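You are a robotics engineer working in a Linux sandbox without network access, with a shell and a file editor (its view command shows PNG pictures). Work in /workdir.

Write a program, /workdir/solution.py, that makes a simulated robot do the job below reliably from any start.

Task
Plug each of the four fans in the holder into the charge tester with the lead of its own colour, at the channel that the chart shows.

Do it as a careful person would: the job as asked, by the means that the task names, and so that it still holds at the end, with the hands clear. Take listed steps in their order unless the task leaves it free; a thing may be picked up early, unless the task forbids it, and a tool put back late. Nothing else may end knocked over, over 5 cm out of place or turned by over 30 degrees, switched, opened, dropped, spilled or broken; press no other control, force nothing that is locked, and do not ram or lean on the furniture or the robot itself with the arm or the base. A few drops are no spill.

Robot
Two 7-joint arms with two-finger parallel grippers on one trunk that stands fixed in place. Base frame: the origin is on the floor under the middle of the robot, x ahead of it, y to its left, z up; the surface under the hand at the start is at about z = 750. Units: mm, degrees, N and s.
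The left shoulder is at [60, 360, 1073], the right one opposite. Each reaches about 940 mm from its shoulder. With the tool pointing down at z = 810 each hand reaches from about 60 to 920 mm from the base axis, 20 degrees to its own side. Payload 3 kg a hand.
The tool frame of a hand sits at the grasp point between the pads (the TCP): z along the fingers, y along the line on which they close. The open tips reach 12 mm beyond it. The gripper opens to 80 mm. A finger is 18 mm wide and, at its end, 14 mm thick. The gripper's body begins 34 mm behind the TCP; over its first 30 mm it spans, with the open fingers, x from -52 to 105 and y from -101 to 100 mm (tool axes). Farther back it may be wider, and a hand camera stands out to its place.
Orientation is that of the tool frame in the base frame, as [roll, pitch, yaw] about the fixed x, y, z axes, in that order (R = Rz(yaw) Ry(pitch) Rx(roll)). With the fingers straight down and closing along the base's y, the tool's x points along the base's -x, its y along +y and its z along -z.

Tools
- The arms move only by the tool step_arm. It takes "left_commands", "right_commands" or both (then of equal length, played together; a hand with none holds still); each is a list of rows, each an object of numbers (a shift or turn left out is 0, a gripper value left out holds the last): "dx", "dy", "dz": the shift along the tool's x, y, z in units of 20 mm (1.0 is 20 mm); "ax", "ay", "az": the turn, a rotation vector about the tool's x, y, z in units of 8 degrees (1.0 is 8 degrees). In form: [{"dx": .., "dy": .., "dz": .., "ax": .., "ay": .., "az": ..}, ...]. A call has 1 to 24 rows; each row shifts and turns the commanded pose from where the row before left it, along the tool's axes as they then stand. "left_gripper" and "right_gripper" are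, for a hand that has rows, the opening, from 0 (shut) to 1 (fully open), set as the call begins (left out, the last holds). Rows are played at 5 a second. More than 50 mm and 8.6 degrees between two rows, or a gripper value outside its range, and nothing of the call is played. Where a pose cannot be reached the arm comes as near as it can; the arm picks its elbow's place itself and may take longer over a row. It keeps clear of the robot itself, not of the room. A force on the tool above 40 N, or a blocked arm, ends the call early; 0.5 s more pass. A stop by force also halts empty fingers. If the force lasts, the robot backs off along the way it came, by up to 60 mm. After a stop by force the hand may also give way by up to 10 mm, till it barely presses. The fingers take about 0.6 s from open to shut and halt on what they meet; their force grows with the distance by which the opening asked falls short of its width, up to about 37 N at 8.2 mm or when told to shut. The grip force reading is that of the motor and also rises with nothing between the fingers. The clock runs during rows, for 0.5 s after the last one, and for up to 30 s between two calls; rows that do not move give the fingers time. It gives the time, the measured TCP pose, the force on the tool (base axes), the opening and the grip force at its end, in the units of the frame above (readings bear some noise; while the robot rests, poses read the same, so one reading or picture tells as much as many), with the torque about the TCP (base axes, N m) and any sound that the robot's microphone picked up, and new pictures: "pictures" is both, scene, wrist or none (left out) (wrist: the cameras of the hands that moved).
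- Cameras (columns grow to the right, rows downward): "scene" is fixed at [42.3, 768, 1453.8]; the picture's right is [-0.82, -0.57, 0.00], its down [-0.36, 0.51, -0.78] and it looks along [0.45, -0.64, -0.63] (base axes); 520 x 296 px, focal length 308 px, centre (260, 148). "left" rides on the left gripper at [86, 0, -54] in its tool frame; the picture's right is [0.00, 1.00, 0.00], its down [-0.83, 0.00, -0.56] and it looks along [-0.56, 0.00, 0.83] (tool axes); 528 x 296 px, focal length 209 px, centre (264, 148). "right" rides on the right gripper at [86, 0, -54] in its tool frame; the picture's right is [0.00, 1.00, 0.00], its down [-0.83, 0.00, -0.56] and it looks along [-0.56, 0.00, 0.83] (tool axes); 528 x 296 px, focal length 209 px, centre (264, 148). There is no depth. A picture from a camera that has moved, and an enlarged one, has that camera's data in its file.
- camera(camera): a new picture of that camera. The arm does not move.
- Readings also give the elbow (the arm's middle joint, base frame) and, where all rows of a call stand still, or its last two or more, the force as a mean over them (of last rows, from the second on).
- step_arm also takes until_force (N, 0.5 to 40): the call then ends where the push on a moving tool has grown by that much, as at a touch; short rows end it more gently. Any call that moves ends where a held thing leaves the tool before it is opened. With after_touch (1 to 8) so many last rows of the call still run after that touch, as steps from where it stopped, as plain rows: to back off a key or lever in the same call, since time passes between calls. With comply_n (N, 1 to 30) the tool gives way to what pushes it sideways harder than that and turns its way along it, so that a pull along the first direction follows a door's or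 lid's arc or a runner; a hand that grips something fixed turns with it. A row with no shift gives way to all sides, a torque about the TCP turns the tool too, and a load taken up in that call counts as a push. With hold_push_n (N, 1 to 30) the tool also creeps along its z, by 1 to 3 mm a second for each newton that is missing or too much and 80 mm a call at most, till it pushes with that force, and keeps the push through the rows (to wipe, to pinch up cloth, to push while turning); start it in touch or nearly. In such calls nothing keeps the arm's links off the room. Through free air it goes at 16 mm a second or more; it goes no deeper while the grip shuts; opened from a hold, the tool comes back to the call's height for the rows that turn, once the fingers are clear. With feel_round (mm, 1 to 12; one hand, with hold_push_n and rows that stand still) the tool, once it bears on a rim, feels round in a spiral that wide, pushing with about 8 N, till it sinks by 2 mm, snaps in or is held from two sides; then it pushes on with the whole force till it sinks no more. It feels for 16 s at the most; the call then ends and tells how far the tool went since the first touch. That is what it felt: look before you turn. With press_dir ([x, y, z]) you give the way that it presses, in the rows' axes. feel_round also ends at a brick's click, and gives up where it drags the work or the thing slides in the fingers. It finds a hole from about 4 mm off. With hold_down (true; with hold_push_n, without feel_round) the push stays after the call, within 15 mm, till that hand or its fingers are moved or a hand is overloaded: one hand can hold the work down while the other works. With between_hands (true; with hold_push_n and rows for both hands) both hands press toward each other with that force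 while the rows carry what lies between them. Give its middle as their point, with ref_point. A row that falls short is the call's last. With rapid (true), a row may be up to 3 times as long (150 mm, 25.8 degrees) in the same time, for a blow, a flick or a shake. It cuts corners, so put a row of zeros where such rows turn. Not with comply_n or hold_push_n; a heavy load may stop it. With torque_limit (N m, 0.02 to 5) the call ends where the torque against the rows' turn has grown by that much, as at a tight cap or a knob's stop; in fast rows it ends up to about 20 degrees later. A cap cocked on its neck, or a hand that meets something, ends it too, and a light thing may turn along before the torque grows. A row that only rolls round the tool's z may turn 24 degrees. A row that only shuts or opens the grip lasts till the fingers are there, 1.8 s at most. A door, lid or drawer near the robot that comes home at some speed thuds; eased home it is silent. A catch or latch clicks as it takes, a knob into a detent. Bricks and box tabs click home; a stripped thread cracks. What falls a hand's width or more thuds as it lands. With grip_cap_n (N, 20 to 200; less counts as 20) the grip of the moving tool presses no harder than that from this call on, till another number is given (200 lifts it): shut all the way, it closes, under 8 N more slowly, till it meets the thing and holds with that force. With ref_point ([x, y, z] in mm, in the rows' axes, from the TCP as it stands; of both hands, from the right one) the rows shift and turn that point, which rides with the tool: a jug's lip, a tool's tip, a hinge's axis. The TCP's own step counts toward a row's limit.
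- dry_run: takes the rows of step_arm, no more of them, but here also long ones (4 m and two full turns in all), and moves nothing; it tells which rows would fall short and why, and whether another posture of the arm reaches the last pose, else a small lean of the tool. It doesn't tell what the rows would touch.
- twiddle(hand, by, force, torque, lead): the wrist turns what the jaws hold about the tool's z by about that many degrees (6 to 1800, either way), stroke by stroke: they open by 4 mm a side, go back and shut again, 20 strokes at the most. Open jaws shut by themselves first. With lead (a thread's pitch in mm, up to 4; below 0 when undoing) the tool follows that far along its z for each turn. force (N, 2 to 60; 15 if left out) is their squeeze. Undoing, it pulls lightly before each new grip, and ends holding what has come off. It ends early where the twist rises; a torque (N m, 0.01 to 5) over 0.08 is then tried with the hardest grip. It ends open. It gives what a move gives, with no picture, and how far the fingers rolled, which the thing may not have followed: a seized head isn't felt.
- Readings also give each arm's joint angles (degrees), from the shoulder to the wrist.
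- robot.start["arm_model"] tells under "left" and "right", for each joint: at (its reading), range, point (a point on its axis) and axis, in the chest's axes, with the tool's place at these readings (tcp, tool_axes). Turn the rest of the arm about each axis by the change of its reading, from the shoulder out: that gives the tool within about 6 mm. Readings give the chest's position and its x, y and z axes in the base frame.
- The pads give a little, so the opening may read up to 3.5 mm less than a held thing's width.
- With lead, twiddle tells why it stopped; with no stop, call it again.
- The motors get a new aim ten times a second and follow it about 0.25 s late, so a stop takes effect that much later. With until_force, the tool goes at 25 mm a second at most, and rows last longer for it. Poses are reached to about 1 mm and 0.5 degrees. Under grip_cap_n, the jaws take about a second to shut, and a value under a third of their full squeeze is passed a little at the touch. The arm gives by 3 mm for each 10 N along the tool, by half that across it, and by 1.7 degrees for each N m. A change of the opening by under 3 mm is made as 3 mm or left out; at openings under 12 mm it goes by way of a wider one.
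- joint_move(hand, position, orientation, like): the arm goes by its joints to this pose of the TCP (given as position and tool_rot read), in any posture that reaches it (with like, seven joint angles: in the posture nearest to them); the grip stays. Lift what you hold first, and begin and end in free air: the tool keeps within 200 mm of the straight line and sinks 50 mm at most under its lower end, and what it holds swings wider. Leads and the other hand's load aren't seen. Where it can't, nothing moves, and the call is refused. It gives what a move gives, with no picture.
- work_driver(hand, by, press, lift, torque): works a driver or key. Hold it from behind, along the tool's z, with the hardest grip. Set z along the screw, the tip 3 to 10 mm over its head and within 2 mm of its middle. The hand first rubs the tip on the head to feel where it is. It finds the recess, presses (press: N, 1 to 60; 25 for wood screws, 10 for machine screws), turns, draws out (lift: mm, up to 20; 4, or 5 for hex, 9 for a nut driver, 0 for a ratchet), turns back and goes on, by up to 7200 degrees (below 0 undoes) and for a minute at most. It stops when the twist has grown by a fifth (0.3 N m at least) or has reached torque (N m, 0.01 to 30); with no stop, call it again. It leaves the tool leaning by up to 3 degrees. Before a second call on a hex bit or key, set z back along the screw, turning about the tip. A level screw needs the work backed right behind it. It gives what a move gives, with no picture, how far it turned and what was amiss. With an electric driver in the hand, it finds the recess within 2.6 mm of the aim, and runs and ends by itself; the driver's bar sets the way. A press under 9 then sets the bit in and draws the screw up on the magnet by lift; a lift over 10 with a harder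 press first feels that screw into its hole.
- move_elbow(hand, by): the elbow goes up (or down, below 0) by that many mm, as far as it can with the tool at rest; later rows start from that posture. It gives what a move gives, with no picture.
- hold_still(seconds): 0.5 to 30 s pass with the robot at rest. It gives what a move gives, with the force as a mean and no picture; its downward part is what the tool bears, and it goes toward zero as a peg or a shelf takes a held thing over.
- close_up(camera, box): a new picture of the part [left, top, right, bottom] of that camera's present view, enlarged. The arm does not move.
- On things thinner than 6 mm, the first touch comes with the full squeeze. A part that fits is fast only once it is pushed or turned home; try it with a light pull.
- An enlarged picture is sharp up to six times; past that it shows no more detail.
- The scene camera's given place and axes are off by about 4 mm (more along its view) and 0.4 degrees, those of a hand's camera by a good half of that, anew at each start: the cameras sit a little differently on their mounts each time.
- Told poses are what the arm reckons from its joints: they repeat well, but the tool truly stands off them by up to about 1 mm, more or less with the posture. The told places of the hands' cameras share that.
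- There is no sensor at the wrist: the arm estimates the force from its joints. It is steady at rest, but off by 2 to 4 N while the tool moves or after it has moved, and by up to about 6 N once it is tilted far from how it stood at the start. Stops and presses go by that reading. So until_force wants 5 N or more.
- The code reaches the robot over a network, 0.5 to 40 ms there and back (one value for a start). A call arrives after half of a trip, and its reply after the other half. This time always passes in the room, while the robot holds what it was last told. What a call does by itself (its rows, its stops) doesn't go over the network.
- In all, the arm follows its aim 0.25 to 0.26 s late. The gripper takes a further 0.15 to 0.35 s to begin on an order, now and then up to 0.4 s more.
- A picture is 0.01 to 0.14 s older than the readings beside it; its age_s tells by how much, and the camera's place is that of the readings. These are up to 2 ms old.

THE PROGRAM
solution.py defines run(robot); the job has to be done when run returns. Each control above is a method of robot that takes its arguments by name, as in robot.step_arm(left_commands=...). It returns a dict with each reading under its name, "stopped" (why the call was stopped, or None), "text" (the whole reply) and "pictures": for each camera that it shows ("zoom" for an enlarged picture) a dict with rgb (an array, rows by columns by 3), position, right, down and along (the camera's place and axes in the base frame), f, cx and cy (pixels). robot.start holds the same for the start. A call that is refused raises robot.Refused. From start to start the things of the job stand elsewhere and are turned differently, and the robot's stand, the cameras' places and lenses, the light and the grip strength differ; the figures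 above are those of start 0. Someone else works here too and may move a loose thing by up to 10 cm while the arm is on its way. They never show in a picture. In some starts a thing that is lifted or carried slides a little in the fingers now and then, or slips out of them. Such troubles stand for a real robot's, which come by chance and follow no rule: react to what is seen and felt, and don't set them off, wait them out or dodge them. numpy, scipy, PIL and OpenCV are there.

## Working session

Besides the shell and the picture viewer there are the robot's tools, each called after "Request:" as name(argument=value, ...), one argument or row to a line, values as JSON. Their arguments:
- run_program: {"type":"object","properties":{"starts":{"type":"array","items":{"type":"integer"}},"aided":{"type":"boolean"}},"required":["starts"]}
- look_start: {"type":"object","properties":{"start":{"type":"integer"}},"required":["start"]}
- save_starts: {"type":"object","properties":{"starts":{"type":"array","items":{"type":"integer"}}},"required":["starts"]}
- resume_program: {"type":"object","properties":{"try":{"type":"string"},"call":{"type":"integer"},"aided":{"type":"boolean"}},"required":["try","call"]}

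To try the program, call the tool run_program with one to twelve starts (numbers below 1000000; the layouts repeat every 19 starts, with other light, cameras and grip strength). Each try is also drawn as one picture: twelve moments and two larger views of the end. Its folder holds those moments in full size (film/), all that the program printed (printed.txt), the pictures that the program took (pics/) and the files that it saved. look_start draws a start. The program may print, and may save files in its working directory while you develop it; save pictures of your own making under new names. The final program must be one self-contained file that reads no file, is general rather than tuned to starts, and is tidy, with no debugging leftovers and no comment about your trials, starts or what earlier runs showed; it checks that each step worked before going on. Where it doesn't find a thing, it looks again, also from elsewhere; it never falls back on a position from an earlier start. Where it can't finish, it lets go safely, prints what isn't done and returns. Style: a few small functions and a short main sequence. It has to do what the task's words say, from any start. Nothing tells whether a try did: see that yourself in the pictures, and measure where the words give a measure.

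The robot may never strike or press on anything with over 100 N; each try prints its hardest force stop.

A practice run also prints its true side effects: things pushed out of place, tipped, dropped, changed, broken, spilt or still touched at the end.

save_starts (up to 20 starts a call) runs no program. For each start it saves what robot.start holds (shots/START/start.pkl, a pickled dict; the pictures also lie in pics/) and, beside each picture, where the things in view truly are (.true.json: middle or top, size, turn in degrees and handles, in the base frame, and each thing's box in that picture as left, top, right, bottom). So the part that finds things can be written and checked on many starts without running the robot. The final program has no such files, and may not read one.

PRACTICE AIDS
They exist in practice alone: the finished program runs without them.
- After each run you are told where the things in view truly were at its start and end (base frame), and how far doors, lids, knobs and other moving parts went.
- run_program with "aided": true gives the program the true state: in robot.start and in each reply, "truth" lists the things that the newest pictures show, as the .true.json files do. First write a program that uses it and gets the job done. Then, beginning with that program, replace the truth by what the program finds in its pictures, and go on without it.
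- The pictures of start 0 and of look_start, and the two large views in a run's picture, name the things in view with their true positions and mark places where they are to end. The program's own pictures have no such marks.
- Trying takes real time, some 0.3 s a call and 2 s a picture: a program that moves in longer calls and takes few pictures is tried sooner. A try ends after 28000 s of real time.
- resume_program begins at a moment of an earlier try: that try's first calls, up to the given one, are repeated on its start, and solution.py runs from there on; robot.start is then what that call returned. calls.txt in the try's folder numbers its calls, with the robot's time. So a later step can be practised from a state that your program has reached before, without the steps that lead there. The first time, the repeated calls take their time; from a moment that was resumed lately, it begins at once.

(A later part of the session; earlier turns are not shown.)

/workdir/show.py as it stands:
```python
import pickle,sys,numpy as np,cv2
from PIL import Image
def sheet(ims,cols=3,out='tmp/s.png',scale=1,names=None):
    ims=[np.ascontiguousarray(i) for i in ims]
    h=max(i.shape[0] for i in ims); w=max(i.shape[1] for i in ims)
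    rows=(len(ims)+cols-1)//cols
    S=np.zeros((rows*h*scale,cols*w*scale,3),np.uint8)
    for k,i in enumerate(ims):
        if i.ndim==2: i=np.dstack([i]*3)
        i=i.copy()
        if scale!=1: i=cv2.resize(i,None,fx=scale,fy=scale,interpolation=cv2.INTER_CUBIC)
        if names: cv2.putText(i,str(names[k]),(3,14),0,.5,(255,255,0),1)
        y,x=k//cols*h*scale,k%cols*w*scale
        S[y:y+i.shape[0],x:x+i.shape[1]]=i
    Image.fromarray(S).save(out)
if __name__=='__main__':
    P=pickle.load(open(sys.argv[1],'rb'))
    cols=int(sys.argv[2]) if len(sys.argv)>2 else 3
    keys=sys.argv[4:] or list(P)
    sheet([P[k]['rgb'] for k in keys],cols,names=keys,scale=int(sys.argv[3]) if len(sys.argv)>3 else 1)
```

Request:
run_program(
  starts=[0],
  aided=true,
)

```text
start 0: the program ran to its end; ended at 1062 s after 478 calls; force stops 3, the hardest at 44 N; side effects: none; picture: runs/018_start0/film.png
truly, at the start (base frame, mm): white lead middle [447.0, 53.0, 753.0]; small white plug middle [405.0, 312.0, 754.0], turned 8.0 degrees; wide white plug middle [495.0, -208.0, 754.0], turned -170.0 degrees; pink lead middle [401.0, 237.0, 753.0]; small pink plug middle [394.0, 496.0, 754.0], turned -2.0 degrees; wide pink plug middle [391.0, -25.0, 755.0], turned 171.0 degrees; purple lead middle [449.0, 110.0, 752.0]; small purple plug middle [459.0, 374.0, 754.0], turned -2.0 degrees; wide purple plug middle [438.0, -157.0, 754.0], turned 178.0 degrees; black lead middle [381.0, 115.0, 752.0]; small black plug middle [372.0, 376.0, 754.0], turned 3.0 degrees; wide black plug middle [384.0, -150.0, 754.0], turned -178.0 degrees; white test fan middle [598.0, 390.0, 804.0], turned -180.0 degrees; pink test fan middle [598.0, 314.0, 804.0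], turned -180.0 degrees; purple test fan middle [598.0, 238.0, 804.0], turned -180.0 degrees; black test fan middle [598.0, 162.0, 804.0], turned -180.0 degrees
truly, at the end (base frame, mm): white lead middle [428.0, 177.0, 770.0]; small white plug middle [501.0, 389.0, 796.0], turned -89.0 degrees; wide white plug middle [500.0, -23.0, 798.0], turned -91.0 degrees; pink lead middle [400.0, 162.0, 765.0]; small pink plug middle [501.0, 313.0, 797.0], turned -90.0 degrees; wide pink plug middle [368.0, -92.0, 758.0], turned 14.0 degrees; purple lead middle [395.0, 182.0, 770.0]; small purple plug middle [502.0, 238.0, 796.0], turned -90.0 degrees; wide purple plug middle [500.0, 31.0, 796.0], turned -90.0 degrees; black lead middle [338.0, 41.0, 761.0]; small black plug middle [367.0, 263.0, 754.0], turned -21.0 degrees; wide black plug middle [498.0, -76.0, 797.0], turned -91.0 degrees; pink test fan middle [598.0, 314.0, 804.0], turned -180.0 degrees; white test fan middle [598.0, 390.0, 804.0], turned -180.0 degrees; purple test fan middle [598.0, 238.0, 804.0], turned 180.0 degrees; black test fan middle [598.0, 162.0, 804.0], turned -180.0 degrees
truly, parts that move: brown carton right top flap turns from 90 (shut) to 0 (open) degrees: -0 at the start, -0 to -0 on the way, -0 at the end
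Not done: the wide pink plug is not in its socket.
Not done: the small black plug is not in its socket.
```

```bash
cd /workdir; grep -v '   \. ' runs/018_start0/log.txt | grep -v 'touch_down\|   pic' | cut -c1-200 | head -220
```

```text
[3 t=5] mount left [ 88.2  -2.3 -56. ]
[6 t=11] mount right [ 83.1  -3.6 -51. ]
[6 t=11] > find_sockets (left, small) 
[18 t=22] < find_sockets ((P([508.7 390.  796.5] 0), P([508.8 314.  796.5] 0), P([509.1 238.  796.5] 0), P([508.7 161.9 796.5] 0)), [[ 0.3  0.1  0. ]
 [ 0.1  0.4  0. ]
 [-0.2  0.6  0.5]
 [-0.4  0.   0.1]])
[18 t=22] > find_sockets (right, wide) 
[30 t=32] < find_sockets ((P([507.7  28.3 796.5] -0), P([508.3 -24.1 796.5] -0), P([507.4 -77.9 796.5] -0), P([ 507.2 -131.6  796.5] -0)), [[-0.2 -0.2  0.2]
 [-0.2 -0.3  0.3]
 [-0.2 -0.2  0.3]
 [-0.2 -0.2  0.3]])
[30 t=32] > find_chart (right, P([507.7  28.3 796.5] -0)) 
[32 t=34] < find_chart ~
[32 t=34] socket small white P([508.7 390.  796.5] 0) err [-1.3 -0.   0. ]
[32 t=34] socket wide white P([508.3 -24.1 796.5] -0) err [-1.7 -1.1  0. ]
[32 t=34] socket small pink P([508.8 314.  796.5] 0) err [-1.2 -0.   0. ]
[32 t=34] socket wide pink P([ 507.2 -131.6  796.5] -0) err [-2.8 -0.6  0. ]
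[32 t=34] socket small purple P([509.1 238.  796.5] 0) err [-0.9 -0.   0. ]
[32 t=34] socket wide purple P([507.7  28.3 796.5] -0) err [-2.3 -2.7  0. ]
[32 t=34] socket small black P([508.7 161.9 796.5] 0) err [-1.3 -0.1  0. ]
[32 t=34] socket wide black P([507.4 -77.9 796.5] -0) err [-2.6 -0.9  0. ]
[33 t=37] > plug_in (left, small, (small white, wide white, small pink, wide pink, small purple, wide purple, small black, wide black)) 
[37 t=40] > next_move (~, (small black, small purple, small pink, small white)) 
[37 t=40]   find small black at [527.9 589.7 754. ] h 20 err [ 208.5 -166.9] -73.0 z [750.0, 757.0] tilt 90
[37 t=40]   find small purple at [459. 370. 754.] h 86 err [-0.7 -0.2] -2.0 z [750.0, 757.0] tilt 90
[37 t=40]   find small pink at [393.9 492.  754. ] h 86 err [-0.8 -0.1] -2.0 z [750.0, 757.0] tilt 90
[37 t=40]   find small white at [405.2 308.5 754. ] h 96 err [-0.2  0.3] -2.0 z [750.0, 757.0] tilt 90
[37 t=40] < next_move (small purple, P([459. 370. 754.] 86), Grasp(pinch=True, turn=-270, tilt=-15))
[37 t=40] > pick (left, small purple, P([459. 370. 754.] 86), Grasp(pinch=True, turn=-270, tilt=-15)) 
[40 t=56]   fit 0.90 at [458.6 370.4 753.8] h 86 err [-0.3  0.2] -2.0 z [750.0, 757.0] tilt 90
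[46 t=68] < pick P([458.6 370.4 753.8] 86)
[46 t=68] > lay (left, ~, small purple, P([453.8 470.9 754. ] 86), Grasp(pinch=True, turn=-270, tilt=-15)) 
[54 t=88] < lay None
[60 t=98] > next_move (~, (small black, small purple, small pink, small white)) 
[60 t=98]   find small black at [514.  583.4 754. ] h -160 err [ 202.9 -152.6] 107.0 z [750.0, 757.0] tilt 90
[60 t=98]   find small purple at [453.4 470.6 754. ] h 84 err [-1.1 -0.7] -1.0 z [750.0, 757.0] tilt 90
[60 t=98]   find small pink at [515.1 659.7 754. ] h -2 err [ 171.  -115.3] -90.0 z [750.0, 757.0] tilt 90
[60 t=98]   find small white at [405.3 308.3 754. ] h 96 err [-0.4  0.2] -2.0 z [750.0, 757.0] tilt 90
[60 t=98] < next_move (small pink, P([515.1 659.7 754. ] -2), Grasp(pinch=True, turn=90, tilt=-15))
[60 t=98] > pick (left, small pink, P([515.1 659.7 754. ] -2), Grasp(pinch=True, turn=90, tilt=-15)) 
[62 t=110]   fit 0.31 at [519.5 657.7 753.8] h -2 err [ 169.2 -119.8] -90.0 z [750.0, 757.0] tilt 90
[62 t=110] < pick None
[66 t=114] > next_move (~, (small black, small purple, small pink, small white)) 
[66 t=114]   find small black at [528.6 590.6 754. ] h 20 err [ 209.3 -167.6] -73.0 z [750.0, 757.0] tilt 90
[66 t=114]   find small purple at [453.1 470.6 754. ] h 84 err [-1.1 -0.5] -1.0 z [750.0, 757.0] tilt 90
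[66 t=114]   find small pink at [515.1 659.9 754. ] h -2 err [ 171.3 -115.3] -90.0 z [750.0, 757.0] tilt 90
[66 t=114]   find small white at [405.2 308.3 754. ] h 96 err [-0.4  0.3] -2.0 z [750.0, 757.0] tilt 90
[66 t=114] < next_move (small pink, P([515.1 659.9 754. ] -2), Grasp(pinch=True, turn=90, tilt=-15))
[66 t=114] > pick (left, small pink, P([515.1 659.9 754. ] -2), Grasp(pinch=True, turn=90, tilt=-15)) 
[68 t=126]   fit 0.31 at [519.9 659.9 753.8] h 10 err [ 171.4 -120.1] -78.0 z [750.0, 757.0] tilt 90
[68 t=126] < pick None
[72 t=131] > next_move (~, (small black, small purple, small pink, small white)) 
[72 t=131]   find small black None truth {'name': 'small black plug', 'centre': [372.0, 376.0, 754.0], 'size': [12.0, 8.0, 30.0], 'yaw': 3.0, 'tilt': 90, 'foot_top_z': [750.0, 757.0]}
[72 t=131]   find small purple at [453.4 470.8 754. ] h 84 err [-0.9 -0.8] -1.0 z [750.0, 757.0] tilt 90
[72 t=131]   find small pink at [515.1 659.7 754. ] h -2 err [ 171.1 -115.3] -90.0 z [750.0, 757.0] tilt 90
[72 t=131]   find small white at [405.4 308.7 754. ] h 96 err [-0.1  0.1] -2.0 z [750.0, 757.0] tilt 90
[72 t=131] < next_move (small pink, P([515.1 659.7 754. ] -2), Grasp(pinch=True, turn=90, tilt=-15))
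[72 t=131] > pick (left, small pink, P([515.1 659.7 754. ] -2), Grasp(pinch=True, turn=90, tilt=-15)) 
[74 t=142]   fit 0.28 at [520.7 654.9 753.8] h 1 err [ 166.5 -121. ] -87.0 z [750.0, 757.0] tilt 90
[74 t=142] < pick None
[78 t=146] > next_move (~, (small black, small purple, small pink, small white)) 
[78 t=146]   find small black at [526.2 589.4 754. ] h 20 err [ 208.3 -165.2] -73.0 z [750.0, 757.0] tilt 90
[78 t=146]   find small purple at [453.3 470.7 754. ] h 84 err [-1.  -0.7] -1.0 z [750.0, 757.0] tilt 90
[78 t=146]   find small pink at [515.3 659.7 754. ] h -2 err [ 171.1 -115.5] -90.0 z [750.0, 757.0] tilt 90
[78 t=146]   find small white at [405.5 308.3 754. ] h 96 err [-0.5  0. ] -2.0 z [750.0, 757.0] tilt 90
[78 t=146] < next_move (small pink, P([515.3 659.7 754. ] -2), Grasp(pinch=True, turn=90, tilt=-15))
[78 t=146] > pick (left, small pink, P([515.3 659.7 754. ] -2), Grasp(pinch=True, turn=90, tilt=-15)) 
[80 t=158]   fit 0.25 at [520.1 659.7 753.8] h 7 err [ 171.3 -120.3] -81.0 z [750.0, 757.0] tilt 90
[80 t=158] < pick None
[84 t=162] > next_move (~, (small black, small purple, small pink, small white)) 
[84 t=162]   find small black at [526.4 589.6 754. ] h 20 err [ 208.5 -165.4] -73.0 z [750.0, 757.0] tilt 90
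[84 t=162]   find small purple at [453.2 470.9 754. ] h 84 err [-0.8 -0.6] -1.0 z [750.0, 757.0] tilt 90
[84 t=162]   find small pink at [515.6 659.8 754. ] h -2 err [ 171.2 -115.8] -90.0 z [750.0, 757.0] tilt 90
[84 t=162]   find small white at [405.3 308.8 754. ] h 96 err [0.1 0.1] -2.0 z [750.0, 757.0] tilt 90
[84 t=162] < next_move (small purple, P([453.2 470.9 754. ] 84), Grasp(pinch=True, turn=-90, tilt=-15))
[84 t=162] > pick (left, small purple, P([453.2 470.9 754. ] 84), Grasp(pinch=True, turn=-90, tilt=-15)) 
[86 t=172]   fit 0.96 at [452.8 472.1 753.8] h 82 err [ 0.4 -0.1] -2.5 z [750.0, 757.0] tilt 90
[91 t=184] < pick P([452.8 472.1 753.8] 82)
[91 t=184] > lay (left, ~, small purple, P([363.8 455.9 754. ] 83), Grasp(pinch=True, turn=-90, tilt=-15)) 
[99 t=204] < lay None
[104 t=208] > next_move (~, (small black, small purple, small pink, small white)) 
[104 t=208]   find small black at [528.4 590.  754. ] h 20 err [ 207.8 -167.3] -73.0 z [750.0, 757.0] tilt 90
[104 t=208]   find small purple at [364.6 459.3 754. ] h 98 err [-1.7 -0.7] -2.0 z [750.0, 757.0] tilt 90
[104 t=208]   find small pink at [512.9 659.7 754. ] h -6 err [ 171.  -113.1] -94.0 z [750.0, 757.0] tilt 90
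[104 t=208]   find small white at [404.7 307.8 754. ] h 96 err [-1.  -0.1] -2.0 z [750.0, 757.0] tilt 90
[104 t=208] < next_move (small pink, P([512.9 659.7 754. ] -6), Grasp(pinch=True, turn=90, tilt=-15))
[104 t=208] > pick (left, small pink, P([512.9 659.7 754. ] -6), Grasp(pinch=True, turn=90, tilt=-15)) 
[106 t=221]   fit 0.25 at [522.9 654.1 753.8] h -8 err [ 165.8 -123.3] -95.5 z [750.0, 757.0] tilt 90
[106 t=221] < pick None
[110 t=226] > next_move (~, (small black, small purple, small pink, small white)) 
[110 t=226]   find small black at [526.8 589.3 754. ] h 20 err [ 207.1 -165.7] -73.0 z [750.0, 757.0] tilt 90
[110 t=226]   find small purple at [364.6 459.2 754. ] h 98 err [-1.7 -0.7] -2.0 z [750.0, 757.0] tilt 90
[110 t=226]   find small pink at [515.2 659.8 754. ] h -2 err [ 171.2 -115.4] -90.0 z [750.0, 757.0] tilt 90
[110 t=226]   find small white at [404.8 307.7 754. ] h 96 err [-1.1 -0.2] -2.0 z [750.0, 757.0] tilt 90
[110 t=226] < next_move (small pink, P([515.2 659.8 754. ] -2), Grasp(pinch=True, turn=90, tilt=-15))
[110 t=226] > pick (left, small pink, P([515.2 659.8 754. ] -2), Grasp(pinch=True, turn=90, tilt=-15)) 
[112 t=238]   fit 0.27 at [521.2 655.4 753.8] h 6 err [ 167.  -121.6] -82.5 z [750.0, 757.0] tilt 90
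[112 t=238] < pick None
[116 t=242] > next_move (~, (small black, small purple, small pink, small white)) 
[116 t=242]   find small black at [525.8 588.7 754. ] h 20 err [ 206.7 -164.7] -73.0 z [750.0, 757.0] tilt 90
[116 t=242]   find small purple at [364.6 459.1 754. ] h 98 err [-1.9 -0.7] -2.0 z [750.0, 757.0] tilt 90
[116 t=242]   find small pink at [515.8 659.7 754. ] h -2 err [ 171.1 -116. ] -90.0 z [750.0, 757.0] tilt 90
[116 t=242]   find small white at [404.7 307.8 754. ] h 96 err [-1.  -0.1] -2.0 z [750.0, 757.0] tilt 90
[116 t=242] < next_move (small pink, P([515.8 659.7 754. ] -2), Grasp(pinch=True, turn=90, tilt=-15))
[116 t=242] > pick (left, small pink, P([515.8 659.7 754. ] -2), Grasp(pinch=True, turn=90, tilt=-15)) 
[118 t=255]   fit 0.27 at [519.8 651.7 753.8] h -12 err [ 163.2 -120.3] -100.5 z [750.0, 757.0] tilt 90
[118 t=255] < pick None
[122 t=259] > next_move (~, (small black, small purple, small pink, small white)) 
[122 t=259]   find small black at [527.3 589.7 754. ] h 20 err [ 207.6 -166.2] -73.0 z [750.0, 757.0] tilt 90
[122 t=259]   find small purple at [364.4 459.5 754. ] h 98 err [-1.4 -0.6] -2.0 z [750.0, 757.0] tilt 90
[122 t=259]   find small pink at [515.7 659.9 754. ] h 0 err [ 171.3 -115.9] -88.0 z [750.0, 757.0] tilt 90
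[122 t=259]   find small white at [404.6 308.7 754. ] h 96 err [-0.1 -0.2] -2.0 z [750.0, 757.0] tilt 90
[122 t=259] < next_move (small purple, P([364.4 459.5 754. ] 98), Grasp(pinch=False, turn=0, tilt=0))
[122 t=259] > pick (left, small purple, P([364.4 459.5 754. ] 98), Grasp(pinch=False, turn=0, tilt=0)) 
[124 t=272]   fit 0.95 at [363.6 460.7 753.8] h 98 err [-0.1 -0. ] -2.0 z [750.0, 757.0] tilt 90
[130 t=285] < pick P([363.6 460.7 753.8] 98)
[130 t=285] > insert (left, small purple, P([363.6 460.7 753.8] 98), Grasp(pinch=False, turn=0, tilt=0)) 
[138 t=322] HEARD ['heard: snap']
[138 t=322] < insert True
[144 t=328] > next_move (~, (small black, small pink, small white)) 
[144 t=328]   find small black at [527.8 589.7 754. ] h 20 err [ 207.5 -166.7] -73.0 z [750.0, 757.0] tilt 90
[144 t=328]   find small pink at [393.6 492.3 754. ] h 86 err [-1.4  0.3] -3.0 z [750.0, 757.0] tilt 90
[144 t=328]   find small white at [404.6 308.4 754. ] h 96 err [-0.4 -0.1] -2.0 z [750.0, 757.0] tilt 90
[144 t=328] < next_move (small white, P([404.6 308.4 754. ] 96), Grasp(pinch=True, turn=-90, tilt=-15))
[144 t=328] > pick (left, small white, P([404.6 308.4 754. ] 96), Grasp(pinch=True, turn=-90, tilt=-15)) 
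[146 t=337]   fit 0.95 at [404.6 308.8 753.8] h 94 err [-0.  -0.1] -3.5 z [750.0, 757.0] tilt 90
[152 t=350] < pick P([404.6 308.8 753.8] 94)
[152 t=350] > lay (left, ~, small white, P([333.8 310.9 754. ] 95), Grasp(pinch=True, turn=-90, tilt=-15)) 
[160 t=368] < lay None
[165 t=372] > next_move (~, (small black, small pink, small white)) 
[165 t=372]   find small black at [527.1 589.1 754. ] h 20 err [ 207. -166.] -73.0 z [750.0, 757.0] tilt 90
[165 t=372]   find small pink at [516.  659.6 754. ] h -2 err [ 168.  -119.1] -91.0 z [750.0, 757.0] tilt 90
[165 t=372]   find small white at [332.9 308.4 754. ] h 102 err [ 0.5 -0.3] -1.0 z [750.0, 757.0] tilt 90
[165 t=372] < next_move (small pink, P([516.  659.6 754. ] -2), Grasp(pinch=True, turn=90, tilt=-15))
[165 t=372] > pick (left, small pink, P([516.  659.6 754. ] -2), Grasp(pinch=True, turn=90, tilt=-15)) 
[167 t=383]   fit 0.19 at [519.6 655.6 753.8] h -10 err [ 164.  -122.8] -98.5 z [750.0, 757.0] tilt 90
[167 t=383] < pick None
[171 t=388] > next_move (~, (small black, small pink, small white)) 
[171 t=388]   find small black None truth {'name': 'small black plug', 'centre': [372.0, 377.0, 754.0], 'size': [12.0, 8.0, 30.0], 'yaw': 3.0, 'tilt': 90, 'foot_top_z': [750.0, 757.0]}
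[171 t=388]   find small pink at [513.3 659.8 754. ] h -6 err [ 168.1 -116.4] -95.0 z [750.0, 757.0] tilt 90
[171 t=388]   find small white at [333.2 308.5 754. ] h 102 err [ 0.5 -0.6] -1.0 z [750.0, 757.0] tilt 90
[171 t=388] < next_move (small pink, P([513.3 659.8 754. ] -6), Grasp(pinch=True, turn=90, tilt=-15))
[171 t=388] > pick (left, small pink, P([513.3 659.8 754. ] -6), Grasp(pinch=True, turn=90, tilt=-15)) 
[173 t=399]   fit 0.21 at [522.1 650.2 753.8] h -6 err [ 158.7 -125.4] -95.0 z [750.0, 757.0] tilt 90
[173 t=399] < pick None
[177 t=403] > next_move (~, (small black, small pink, small white)) 
[177 t=403]   find small black at [527.4 590.1 754. ] h 20 err [ 207.9 -166.3] -73.0 z [750.0, 757.0] tilt 90
[177 t=403]   find small pink at [515.  659.8 754. ] h -2 err [ 168.1 -118.2] -91.0 z [750.0, 757.0] tilt 90
[177 t=403]   find small white at [333.  308.6 754. ] h 102 err [ 0.6 -0.5] -1.0 z [750.0, 757.0] tilt 90
[177 t=403] < next_move (small pink, P([515.  659.8 754. ] -2), Grasp(pinch=True, turn=90, tilt=-15))
[177 t=403] > pick (left, small pink, P([515.  659.8 754. ] -2), Grasp(pinch=True, turn=90, tilt=-15)) 
[179 t=414]   fit 0.17 at [520.2 651.  753.8] h 1 err [ 159.4 -123.5] -88.0 z [750.0, 757.0] tilt 90
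[179 t=414] < pick None
[183 t=418] > next_move (~, (small black, small pink, small white)) 
[183 t=418]   find small black at [528.  589.8 754. ] h 20 err [ 207.6 -166.9] -73.0 z [750.0, 757.0] tilt 90
[183 t=418]   find small pink at [514.8 659.7 754. ] h -2 err [ 168.1 -118. ] -91.0 z [750.0, 757.0] tilt 90
[183 t=418]   find small white at [333.1 308.4 754. ] h 102 err [ 0.5 -0.5] -1.0 z [750.0, 757.0] tilt 90
[183 t=418] < next_move (small pink, P([514.8 659.7 754. ] -2), Grasp(pinch=True, turn=90, tilt=-15))
[183 t=418] > pick (left, small pink, P([514.8 659.7 754. ] -2), Grasp(pinch=True, turn=90, tilt=-15)) 
[185 t=433]   fit 0.11 at [520.  650.5 753.8] h 1 err [ 159.  -123.3] -88.0 z [750.0, 757.0] tilt 90
[185 t=433] < pick None
[189 t=437] > next_move (~, (small black, small pink, small white)) 
[189 t=437]   find small black at [205.2 358.  754. ] h 82 err [ -7.  167.6] -11.0 z [750.0, 757.0] tilt 90
[189 t=437]   find small pink at [515.6 660.  754. ] h -2 err [ 168.3 -118.8] -91.0 z [750.0, 757.0] tilt 90
[189 t=437]   find small white at [332.7 308.6 754. ] h 102 err [ 0.8 -0.2] -1.0 z [750.0, 757.0] tilt 90
[189 t=437] < next_move (small white, P([332.7 308.6 754. ] 102), Grasp(pinch=False, turn=-180, tilt=-25))
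[189 t=437] > pick (left, small white, P([332.7 308.6 754. ] 102), Grasp(pinch=False, turn=-180, tilt=-25)) 
[191 t=452]   fit 0.94 at [332.3 308.2 753.8] h 102 err [0.5 0.3] -1.0 z [750.0, 757.0] tilt 90
[197 t=465] < pick P([332.3 308.2 753.8] 102)
[197 t=465] > insert (left, small white, P([332.3 308.2 753.8] 102), Grasp(pinch=False, turn=-180, tilt=-25)) 
[203 t=482] HEARD ['heard: snap']
[203 t=482] < insert True
[210 t=492] > next_move (~, (small black, small pink)) 
[210 t=492]   find small black at [530.1 590.8 754. ] h 20 err [ 208.5 -169. ] -73.0 z [750.0, 757.0] tilt 90
[210 t=492]   find small pink at [393.9 492.4 754. ] h 86 err [-1.4  0.1] -3.0 z [750.0, 757.0] tilt 90
[210 t=492] < next_move (small pink, P([393.9 492.4 754. ] 86), Grasp(pinch=False, turn=0, tilt=0))
[210 t=492] > pick (left, small pink, P([393.9 492.4 754. ] 86), Grasp(pinch=False, turn=0, tilt=0)) 
[212 t=504]   fit 0.95 at [393.5 494.  753.8] h 88 err [0.2 0.5] -1.5 z [750.0, 757.0] tilt 90
[218 t=517] < pick P([393.5 494.  753.8] 88)
[218 t=517] > insert (left, small pink, P([393.5 494.  753.8] 88), Grasp(pinch=False, turn=0, tilt=0)) 
[228 t=559] HEARD ['heard: snap']
[228 t=559] < insert True
[234 t=564] > next_move (~, (small black)) 
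[234 t=564]   find small black at [528.3 590.1 754. ] h 20 err [ 207.9 -167.2] -73.0 z [750.0, 757.0] tilt 90
[234 t=564] < next_move None
[238 t=572] > next_move (~, (small black)) 
[238 t=572]   find small black at [ 386.6 -121.   754. ] h -86 err [-494.8   11.4] -179.0 z [750.0, 757.0] tilt 90
[238 t=572] < next_move (small black, P([ 386.6 -121.   754. ] -86), Grasp(pinch=False, turn=0, tilt=0))
[238 t=572] > pick (left, small black, P([ 386.6 -121.   754. ] -86), Grasp(pinch=False, turn=0, tilt=0)) 
[239 t=579] < pick None
[243 t=582] > next_move (~, (small black)) 
[243 t=582]   find small black at [527.3 589.9 754. ] h 20 err [ 207.8 -166.2] -73.0 z [750.0, 757.0] tilt 90
[243 t=582] < next_move None
[247 t=588] > next_move (~, (small black)) 
[247 t=588]   find small black at [204.1 376.3 754. ] h -82 err [ 11.4 167.7] -175.0 z [750.0, 757.0] tilt 90
[247 t=588] < next_move None
[251 t=595] > next_move (~, (small black)) 
[251 t=595]   find small black at [420.9 759.  754. ] h -12 err [382.2 -68.9] -105.0 z [750.0, 757.0] tilt 90
[251 t=595] < next_move None
[252 t=602] < plug_in None
[252 t=602] > plug_in (right, wide, (small white, wide white, small pink, wide pink, small purple, wide purple, small black, wide black)) 
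[256 t=603] > next_move (~, (wide purple, wide white, wide black, wide pink)) 
[256 t=603]   find wide purple at [425.1  -1.8 754. ] h -86 err [-0.9 -2.5] -1.0 z [750.0, 759.0] tilt 90
[256 t=603]   find wide white at [467.4 -79.1 754. ] h -80 err [-0.1 -2.7] -2.0 z [750.0, 759.0] tilt 90
[256 t=603]   find wide black at [ 381.7 -139.3  754. ] h -94 err [-6.3 -1.9] -6.0 z [750.0, 759.0] tilt 90
[256 t=603]   find wide pink at [390.  -21.5 754. ] h -102 err [ 0.2 -1.7] -2.0 z [750.0, 759.0] tilt 90
[256 t=603] < next_move (wide black, P([ 381.7 -139.3  754. ] -94), Grasp(pinch=False, turn=180, tilt=-6))
[256 t=603] > pick (right, wide black, P([ 381.7 -139.3  754. ] -94), Grasp(pinch=False, turn=180, tilt=-6)) 
[258 t=618]   fit 0.75 at [ 384.9 -146.1  754.5] h -88 err [0.6 1. ] 0.0 z [750.0, 759.0] tilt 90
[264 t=631] < pick P([ 384.9 -146.1  754.5] -88)
[264 t=631] > insert (right, wide black, P([ 384.9 -146.1  754.5] -88), Grasp(pinch=False, turn=180, tilt=-6)) 
[269 t=645] HEARD ['heard: snap']
[269 t=645] < insert True
[276 t=656] > next_move (~, (wide purple, wide white, wide pink)) 
[276 t=656]   find wide purple at [425.2  -1.9 754. ] h -86 err [-0.9 -2.4] -1.0 z [750.0, 759.0] tilt 90
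[276 t=656]   find wide white at [544.8 113.3 754. ] h -148 err [-172.2  113. ] -70.0 z [750.0, 759.0] tilt 90
[276 t=656]   find wide pink at [389.5 -22.7 754. ] h -104 err [ 1.5 -2. ] -4.0 z [750.0, 759.0] tilt 90
[276 t=656] < next_move (wide purple, P([425.2  -1.9 754. ] -86), Grasp(pinch=True, turn=90, tilt=-15))
[276 t=656] > pick (right, wide purple, P([425.2  -1.9 754. ] -86), Grasp(pinch=True, turn=90, tilt=-15)) 
```

View /workdir/runs/018_start0/film.png

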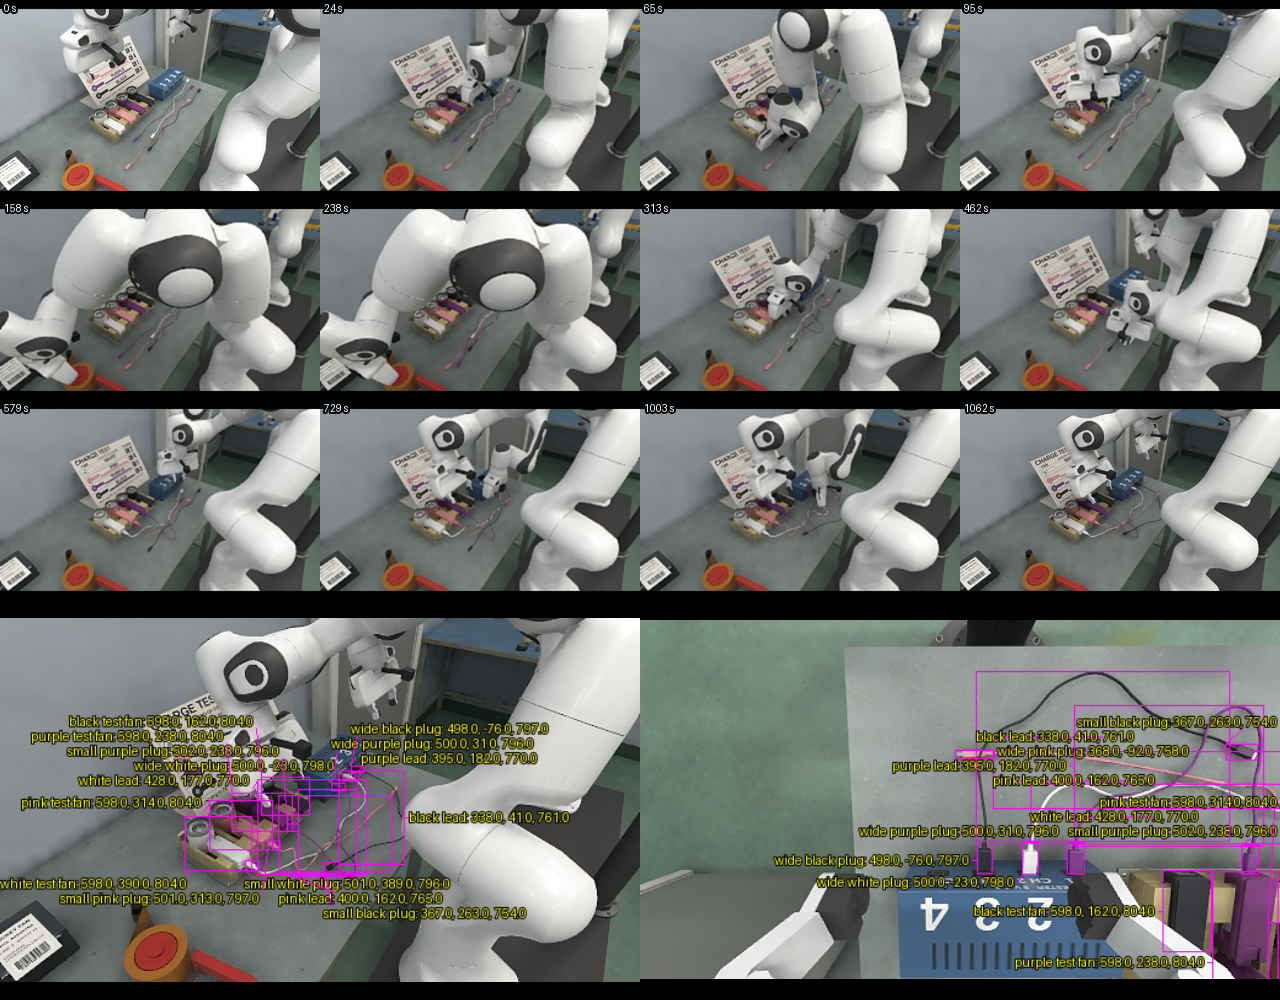

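```bash
cd /workdir; grep -v '   \. ' runs/018_start0/log.txt | grep -v 'touch_down\|   pic\|> next_move\|> pick\|find ' | cut -c1-170 | awk 'NR>128' | head -90; grep 'pic' runs/018_start0/log.txt | grep '   pic' | awk '{printf "%s ", $4}'; grep -i 'force\|blocked' runs/018_start0/log.txt | grep -v "until_force': [0-9]*} *$" | cut -c1-300 | grep -v 'push on\|touch' | head
```

```text
[373 t=859] > lay (right, ~, wide white, P([402.2 -76.  754. ] -68), Grasp(pinch=True, turn=270, tilt=-35)) 
[381 t=874] < lay None
[387 t=884] < next_move (wide white, P([401.2 -84.5 754. ] -84), Grasp(pinch=True, turn=270, tilt=-15))
[390 t=897]   fit 0.86 at [402.8 -84.5 754.5] h -86 err [ 0.9 -0.8] -2.5 z [750.0, 759.0] tilt 90
[396 t=910] < pick P([402.8 -84.5 754.5] -86)
[396 t=910] > lay (right, ~, wide white, P([342.5  14.  754. ] -86), Grasp(pinch=True, turn=270, tilt=-15)) 
[404 t=928] < lay None
[410 t=937] < next_move (wide white, P([328.7 -10.9 754. ] -84), Grasp(pinch=True, turn=90, tilt=-15))
[412 t=943]   fit 0.94 at [329.9 -10.1 754.5] h -84 err [ 0.5 -0.6] -1.0 z [750.0, 759.0] tilt 90
[418 t=956] < pick P([329.9 -10.1 754.5] -84)
[418 t=956] > lay (right, ~, wide white, P([392.5 -21.  754. ] -84), Grasp(pinch=True, turn=90, tilt=-15)) 
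[425 t=970] < lay None
[430 t=974] < next_move (wide white, P([388.5 -35.2 754. ] -62), Grasp(pinch=True, turn=90, tilt=-15))
[432 t=980]   fit 0.97 at [389.7 -34.8 754.5] h -64 err [ 0.1 -1.3] -2.5 z [749.0, 761.0] tilt 85
[438 t=992] < pick P([389.7 -34.8 754.5] -64)
[438 t=992] > lay (right, ~, wide white, P([402.5   9.  754. ] -64), Grasp(pinch=True, turn=90, tilt=-15)) 
[445 t=1006] < lay None
[450 t=1010] < next_move (wide white, P([402.9   0.4 754. ] -42), Grasp(pinch=False, turn=0, tilt=6))
[452 t=1018]   fit 0.95 at [404.5  -0.8 754.5] h -42 err [ 0.3 -2. ] -2.0 z [749.0, 762.0] tilt 85
[457 t=1030] < pick P([404.5  -0.8 754.5] -42)
[457 t=1030] > insert (right, wide white, P([404.5  -0.8 754.5] -42), Grasp(pinch=False, turn=0, tilt=6)) 
[463 t=1042] HEARD ['heard: snap']
[463 t=1042] < insert True
[469 t=1048] < next_move None
[473 t=1052] < next_move None
[477 t=1058] < next_move None
[478 t=1062] < plug_in None
[478 t=1062] cpu 278.179188211
2l 5r 8l 10l 12l 14l 16l 18l 20r 22r 24r 26r 28r 30r 32r 35l 36l 37l 40l 58l 59l 60l 62l 64l 65l 66l 68l 70l 71l 72l 74l 76l 77l 78l 80l 82l 83l 84l 86l 102l 103l 104l 106l 108l 109l 110l 112l 114l 115l 116l 118l 120l 121l 122l 124l 142l 143l 144l 146l 163l 164l 165l 167l 169l 170l 171l 173l 175l 176l 177l 179l 181l 182l 183l 185l 187l 188l 189l 191l 208l 209l 210l 212l 232l 233l 234l 236l 237l 238l 241l 242l 243l 245l 246l 247l 249l 250l 251l 254r 255r 256r 258r 274r 275r 276r 278r 295r 296r 297r 299r 316r 317r 318r 320r 337r 338r 339r 341r 358r 359r 360r 362r 363r 364r 367r 385r 386r 387r 390r 408r 409r 410r 412r 428r 429r 430r 432r 448r 449r 450r 452r 467r 468r 469r 471r 472r 473r 475r 476r 477r [23 t=28]    . s r 5 [487.7 -23.5 886.4] [177.   6. 179.] w 80.0 F [-2.2 -0.2  0.4] q [ 23  14  15 134 -11  26  47]  stopped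 in row 3 (right hand): the force on the tool passed its limit at 44 N (the readings are from after the stop) (hand on the other arm); the comm 
[25 t=29]    . s r 4 [484.7 -25.5 873. ] [180.   4. 179.] w 80.0 F [-2.   0.1  0.5] q [ 24  16  14 131 -12  30  48]  stopped in row 3 (right hand): the force on the tool passed its limit at 40 N (the readings are from after the stop); the commanded pose is now the me 
[44 t=65]    . s l 19 [457.5 373.5 766.1] [180. -15.  -4.] w 42.1 F [0.3 0.3 3. ] q [ -10   23    8  160    4  -18 -191] {'until_force': 5} stopped in row 15 (left hand): the force on the tool changed by as much as was asked; the commanded pose now lies on the row's line, as far along as t 
[52 t=85]    . s l 19 [454.3 474.6 767.7] [-180.    0.   -4.] w 29.2 F [-0.8 -0.9  0.5] q [ -25   20    6  151  -13    9 -190] {'until_force': 5} stopped in row 10 (left hand): the force on the tool changed by as much as was asked; the commanded pose now lies on the row's line, as far along as t 
[89 t=181]    . s l 19 [454.8 475.8 766. ] [-180.  -15.  172.] w 42.1 F [-1.9 -1.9  2.2] q [-51  26  31 141 -36  36   5] {'until_force': 5} stopped in row 17 (left hand): the force on the tool changed by as much as was asked; the commanded pose now lies on the row's line, as far along as t 
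[97 t=201]    . s l 19 [365.8 458.8 768.7] [-180.  -15.  172.] w 29.2 F [-1.8 -3.2  2.2] q [-55  17  32 157 -38  27   6] {'until_force': 5} stopped in row 11 (left hand): the force on the tool changed by as much as was asked; the commanded pose now lies on the row's line, as far along as t 
[128 t=282]    . s l 20 [363.3 459.  762.3] [-180.    0.  -82.] w 19.9 F [0.6 0.6 0.6] q [-134  -27  135  158   83   18   20] {'until_force': 5} stopped in row 17 (left hand): the force on the tool changed by as much as was asked; the commanded pose now lies on the row's line, as far along as t 
[150 t=346]    . s l 19 [405.5 311.8 765.7] [-180.  -15. -176.] w 42.9 F [-1.8 -2.   2.9] q [-49  27  46 151 -38  31  37] {'until_force': 5} stopped in row 14 (left hand): the force on the tool changed by as much as was asked; the commanded pose now lies on the row's line, as far along as t 
[158 t=364]    . s l 19 [334.8 314.3 766.5] [-180.  -15. -176.] w 29.2 F [-1.3 -1.3  2.1] q [-49  18  45 164 -36  22  36] {'until_force': 5} stopped in row 13 (left hand): the force on the tool changed by as much as was asked; the commanded pose now lies on the row's line, as far along as t 
[195 t=462]    . s l 19 [334.6 301.2 765.2] [-180.  -25.  102.] w 19.5 F [-0.2 -2.3 -0.3] q [-95 -24 127 166   5  17 -51] {'until_force': 5} stopped in row 18 (left hand): the force on the tool passed its limit at 40 N (the readings are from after the stop); the commanded pose is now the me 
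```

```bash
cd /workdir; python3 show.py runs/018_start0/P.pkl 2 1 35l 36l 37l 39l 254r 255r 256r 258r 2>&1 | tail -1
```

```text
KeyError: '39l'
```

```bash
cd /workdir; python3 show.py runs/018_start0/P.pkl 2 1 35l 36l 37l 40l 254r 255r 256r 258r; grep -v '   \. ' runs/018_start0/log.txt | grep -v 'touch_down\|   pic\|> next_move\|> pick\|find ' | cut -c1-150 | sed -n '104,128p'
```

```text
[276 t=656] < next_move (wide purple, P([425.2  -1.9 754. ] -86), Grasp(pinch=True, turn=90, tilt=-15))
[278 t=666]   fit 0.96 at [426.   -3.1 754.5] h -86 err [ 0.4 -1.7] -1.0 z [750.0, 759.0] tilt 90
[284 t=678] < pick P([426.   -3.1 754.5] -86)
[284 t=678] > lay (right, ~, wide purple, P([337.5  14.  754. ] -86), Grasp(pinch=True, turn=90, tilt=-15)) 
[292 t=694] < lay None
[297 t=698] < next_move (wide purple, P([331.3  13.5 754. ] -120), Grasp(pinch=False, turn=180, tilt=-6))
[299 t=707]   fit 0.93 at [332.5  13.1 754.5] h -120 err [0.6 0.7] -1.0 z [750.0, 759.0] tilt 90
[305 t=720] < pick P([332.5  13.1 754.5] -120)
[305 t=720] > insert (right, wide purple, P([332.5  13.1 754.5] -120), Grasp(pinch=False, turn=180, tilt=-6)) 
[311 t=736] HEARD ['heard: snap']
[311 t=736] < insert True
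[318 t=747] < next_move (wide pink, P([389.1 -24.5 754. ] -102), Grasp(pinch=True, turn=90, tilt=-15))
[320 t=755]   fit 0.83 at [390.3 -24.5 754.5] h -102 err [ 1.2 -1.3] -2.0 z [750.0, 759.0] tilt 90
[326 t=767] < pick P([390.3 -24.5 754.5] -102)
[326 t=767] > lay (right, ~, wide pink, P([357.5 -66.  754. ] -95), Grasp(pinch=True, turn=90, tilt=-15)) 
[334 t=782] < lay None
[339 t=786] < next_move (wide pink, P([355.7 -60.  754. ] -98), Grasp(pinch=True, turn=90, tilt=-15))
[341 t=793]   fit 0.88 at [356.9 -60.  754.5] h -96 err [ 0.6 -1.5] -1.5 z [750.0, 759.0] tilt 90
[347 t=806] < pick P([356.9 -60.  754.5] -96)
[347 t=806] > lay (right, ~, wide pink, P([ 387.5 -126.   754. ] -95), Grasp(pinch=True, turn=90, tilt=-15)) 
[355 t=821] < lay None
[360 t=824] < next_move None
[364 t=831] < next_move (wide white, P([464.9 -76.3 754. ] -66), Grasp(pinch=True, turn=270, tilt=-35))
[367 t=846]   fit 0.80 at [466.5 -73.9 754.5] h -68 err [-2.5 -0.5] -3.5 z [750.0, 759.0] tilt 90
[373 t=859] < pick P([466.5 -73.9 754.5] -68)
```

View /workdir/tmp/s.png

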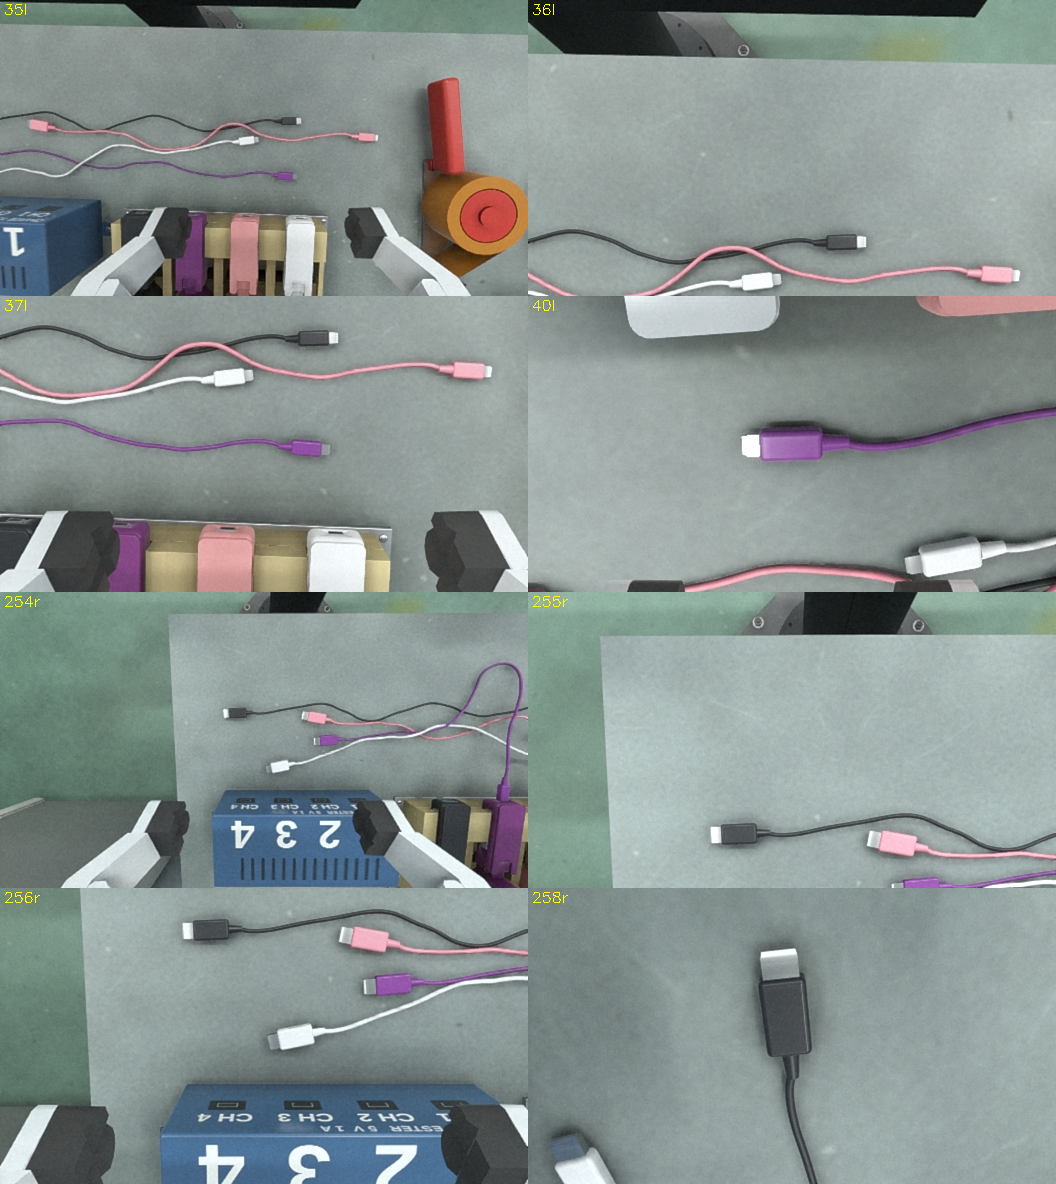

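```bash
cd /workdir; for d in runs/016_* runs/010_* runs/018*; do echo $d $(stat -c '%y' $d/solution.py | cut -c12-19) $(stat -c '%y' $d/calls.txt | cut -c12-19) $(stat -c '%y' $d/P.pkl | cut -c12-19) $(stat -c '%y' $d/film.png | cut -c12-19) $(tail -1 $d/calls.txt | cut -c1-50); done; grep '^\[\(33\|34\|38\|39\|12[3-9]\|13[0-9]\|14[01]\|19[0-9]\) ' runs/018_start0/log.txt | grep '   \. ' | cut -c1-330
```

```text
runs/016_start0 18:32:19 00:00:00 18:32:40 00:00:00 35 25.5 s step_arm
runs/016_start11 18:31:48 00:00:00 18:31:55 00:00:00 8 6.2 s camera
runs/016_start14 18:31:48 00:00:00 18:32:09 00:00:00 28 17.9 s camera
runs/016_start15 18:32:12 00:00:00 18:32:33 00:00:00 28 18.2 s camera
runs/016_start18 18:31:51 00:00:00 18:32:13 00:00:00 28 17.8 s camera
runs/016_start5 18:32:15 00:00:00 18:32:35 00:00:00 28 18.1 s camera
runs/016_start8 18:31:49 00:00:00 18:32:10 00:00:00 28 18.0 s camera
runs/016_start9 18:32:12 00:00:00 18:32:33 00:00:00 28 17.9 s camera
runs/010_start1 18:04:35 00:00:00 18:04:49 00:00:00 15 8.1 s camera
runs/010_start10 18:04:38 00:00:00 18:04:52 00:00:00 15 7.7 s camera
runs/010_start12 18:05:09 00:00:00 18:05:22 00:00:00 15 8.2 s camera
runs/010_start13 18:04:37 00:00:00 18:04:51 00:00:00 15 8.0 s camera
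runs/010_start2 18:05:04 00:00:00 18:05:17 00:00:00 15 7.9 s camera
runs/010_start3 18:04:34 00:00:00 18:04:49 00:00:00 15 7.6 s camera
runs/010_start4 18:05:05 00:00:00 18:05:18 00:00:00 15 8.0 s camera
runs/010_start7 18:05:08 00:00:00 18:05:20 00:00:00 15 8.1 s camera
runs/018_start0 18:46:18 00:00:00 19:12:47 00:00:00 478 1062.5 s step_arm
[33 t=37]    . s r 12 [ 436.7 -101.1 1002.9] [-180.  -28.  180.] w 80.0 F [ 0.5  1.6 -0.4] q [ 18   4  11 123  13  79  24] {'right_gripper': 1.0}  
[34 t=40]    . s l 9 [436.5 344.5 989.2] [-178.  -29. -179.] w 80.0 F [-2.7 -2.8 -0.1] q [ -7  -5   8 135   3  79   1] {'left_gripper': 1.0}  
[38 t=53]    . s l 24 [453.  365.8 895. ] [-180.  -19.   42.] w 42.1 F [-0.6 -1.2  0.1] q [ -4  -8   0 162 -46  16 -98] {'left_gripper': 0.53125}  
[39 t=56]    . s l 10 [458.6 372.9 863.3] [-180.  -15.   -4.] w 42.1 F [ 0.1 -0.3  0.9] q [  19    0  -17  165   17    0 -200] {'left_gripper': 0.53125}  
[123 t=272]    . s l 19 [365.2 458.1 862.4] [-180.    0.  -82.] w 19.9 F [-0.3 -0.4 -0.3] q [-70 -20  63 168  41  27  52] {'left_gripper': 0.24375}  
[125 t=275]    . s l 4 [363.3 458.8 806.1] [-180.   -0.  -82.] w 19.9 F [-1.5 -1.3  0.4] q [-137   -7  129  168   36    9   54]   
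[126 t=277]    . s l 9 [364.3 458.9 773.3] [180.  -0. -82.] w 19.9 F [-0.8 -0.9  0.7] q [-144  -19  143  160   70   12   29] {'until_force': 10}  
[127 t=278]    . s l 3 [364.  459.4 773.6] [180.   0. -82.] w 19.9 F [-0.4 -0.5  0.3] q [-142  -20  141  160   70   13   29]   
[128 t=282]    . s l 20 [363.3 459.  762.3] [-180.    0.  -82.] w 19.9 F [0.6 0.6 0.6] q [-134  -27  135  158   83   18   20] {'until_force': 5} stopped in row 17 (left hand): the force on the tool changed by as much as was asked; the commanded pose now lies on the row's line, as far along as t 
[129 t=283]    . s l 3 [363.4 459.  763.5] [-180.    0.  -82.] w 19.9 F [ 0.2  0.5 -0.5] q [-134  -26  135  158   82   18   20]   
[130 t=285]    . s l 7 [363.4 459.  763.4] [-180.    0.  -82.] w 10.9 F [ 0.1  0.5 -0.5] q [-134  -26  135  158   82   18   20] {'left_gripper': 0.0}  
[131 t=287]    . s l 7 [364.2 459.3 828.2] [180.   0. -82.] w 10.9 F [-0.8 -1.1 -0.5] q [-95 -15  90 166  49  20  46]   
[132 t=292]    . s l 19 [444.9 237.5 827.9] [ 180.    0. -180.] w 10.9 F [-2.   0.1  0.6] q [-102  -14  126  154   32   21   -5]   
[133 t=293]    . s l 5 [465.3 237.8 806. ] [-180.   -0.  180.] w 10.9 F [-1.7 -1.3  0. ] q [-111  -21  136  148   42   22  -14]   
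[134 t=295]    . s l 8 [485.7 237.6 806.3] [-180.   -0. -180.] w 10.9 F [-1.9 -1.6  1. ] q [-114  -23  137  145   42   24  -14] {'until_force': 12}  
[135 t=313]    . s l 3 [493.1 237.9 806.4] [-180.   -1. -180.] w 10.9 F [-8.8  0.7 -1.4] q [-113  -25  135  143   44   26  -15] {'hold_push_n': 24, 'feel_round': 4}  
[136 t=314]    . s l 6 [475.8 236.9 807.8] [-180.   -0. -180.] w 10.9 F [-0.5  0.6 -0.2] q [-110  -22  134  146   43   24  -14]   
[137 t=316]    . s l 5 [485.1 238.2 806.1] [ 180.   -0. -180.] w 10.9 F [-2.   0.1 -0.7] q [-111  -24  134  145   44   24  -15] {'until_force': 12}  
[138 t=322]    . s l 3 [496.6 237.5 806.2] [179.  -2. 180.] w 10.9 F [-3.9 -0.6  0.8] q [-112  -26  133  142   43   29  -15] {'hold_push_n': 24, 'feel_round': 7} stopped in row 3 (left hand): it sank and bears again, or is held from two sides; the commanded pose is now the measured one ['heard: snap']
[139 t=324]    . s l 7 [496.9 237.5 805.4] [179.  -2. 180.] w 19.1 F [-1.2 -1.5  0.6] q [-112  -26  134  141   43   29  -15] {'left_gripper': 0.24375}  
[140 t=325]    . s l 4 [497.1 237.8 850.3] [-180.   -2.  180.] w 19.1 F [ 0.3 -1.5  0.7] q [-103  -19  122  143   33   33   -8]   
[141 t=328]    . s l 8 [ 438.5  326.3 1001.4] [180. -28. 180.] w 80.0 F [-2.6 -1.3 -1.1] q [-103   20  111  134  -13   82   18] {'left_gripper': 1.0}  
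[190 t=452]    . s l 16 [333.7 303.7 864.7] [180. -25. 102.] w 19.5 F [-1.8  0.2 -1.2] q [-37 -27  69 169   8  38 -59] {'left_gripper': 0.24375}  
[192 t=454]    . s l 4 [334.5 301.1 809.8] [-180.  -25.  102.] w 19.5 F [-1.9 -1.  -0.6] q [-68 -18  98 168  -1  26 -50]   
[193 t=456]    . s l 9 [332.8 302.2 775.2] [-180.  -25.  102.] w 19.5 F [-2.  -1.5 -0.4] q [-90 -23 122 166   3  19 -50] {'until_force': 10}  
[194 t=458]    . s l 3 [334.2 300.9 775.9] [180. -25. 102.] w 19.5 F [-1.4 -0.4 -1.7] q [-89 -23 121 167   3  18 -50]   
[195 t=462]    . s l 19 [334.6 301.2 765.2] [-180.  -25.  102.] w 19.5 F [-0.2 -2.3 -0.3] q [-95 -24 127 166   5  17 -51] {'until_force': 5} stopped in row 18 (left hand): the force on the tool passed its limit at 40 N (the readings are from after the stop); the commanded pose is now the me 
[196 t=463]    . s l 3 [334.3 301.3 766.1] [-180.  -25.  102.] w 19.5 F [ 0.  -1.3 -0.2] q [-95 -24 127 166   5  17 -51]   
[197 t=465]    . s l 7 [334.4 301.3 766.1] [-180.  -25.  102.] w 10.9 F [ 0.  -1.2 -0.1] q [-95 -24 127 166   5  17 -51] {'left_gripper': 0.0}  
[198 t=467]    . s l 7 [334.3 301.1 830.7] [-180.  -25.  102.] w 10.9 F [-1.6 -2.  -1.8] q [-52 -19  82 169  -1  30 -50]   
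[199 t=471]    . s l 19 [439.9 389.5 831.1] [-180.  -25.   -0.] w 10.9 F [-0.3 -0.9  0.5] q [-137  -22  122  166  -44  -33 -145]   
```

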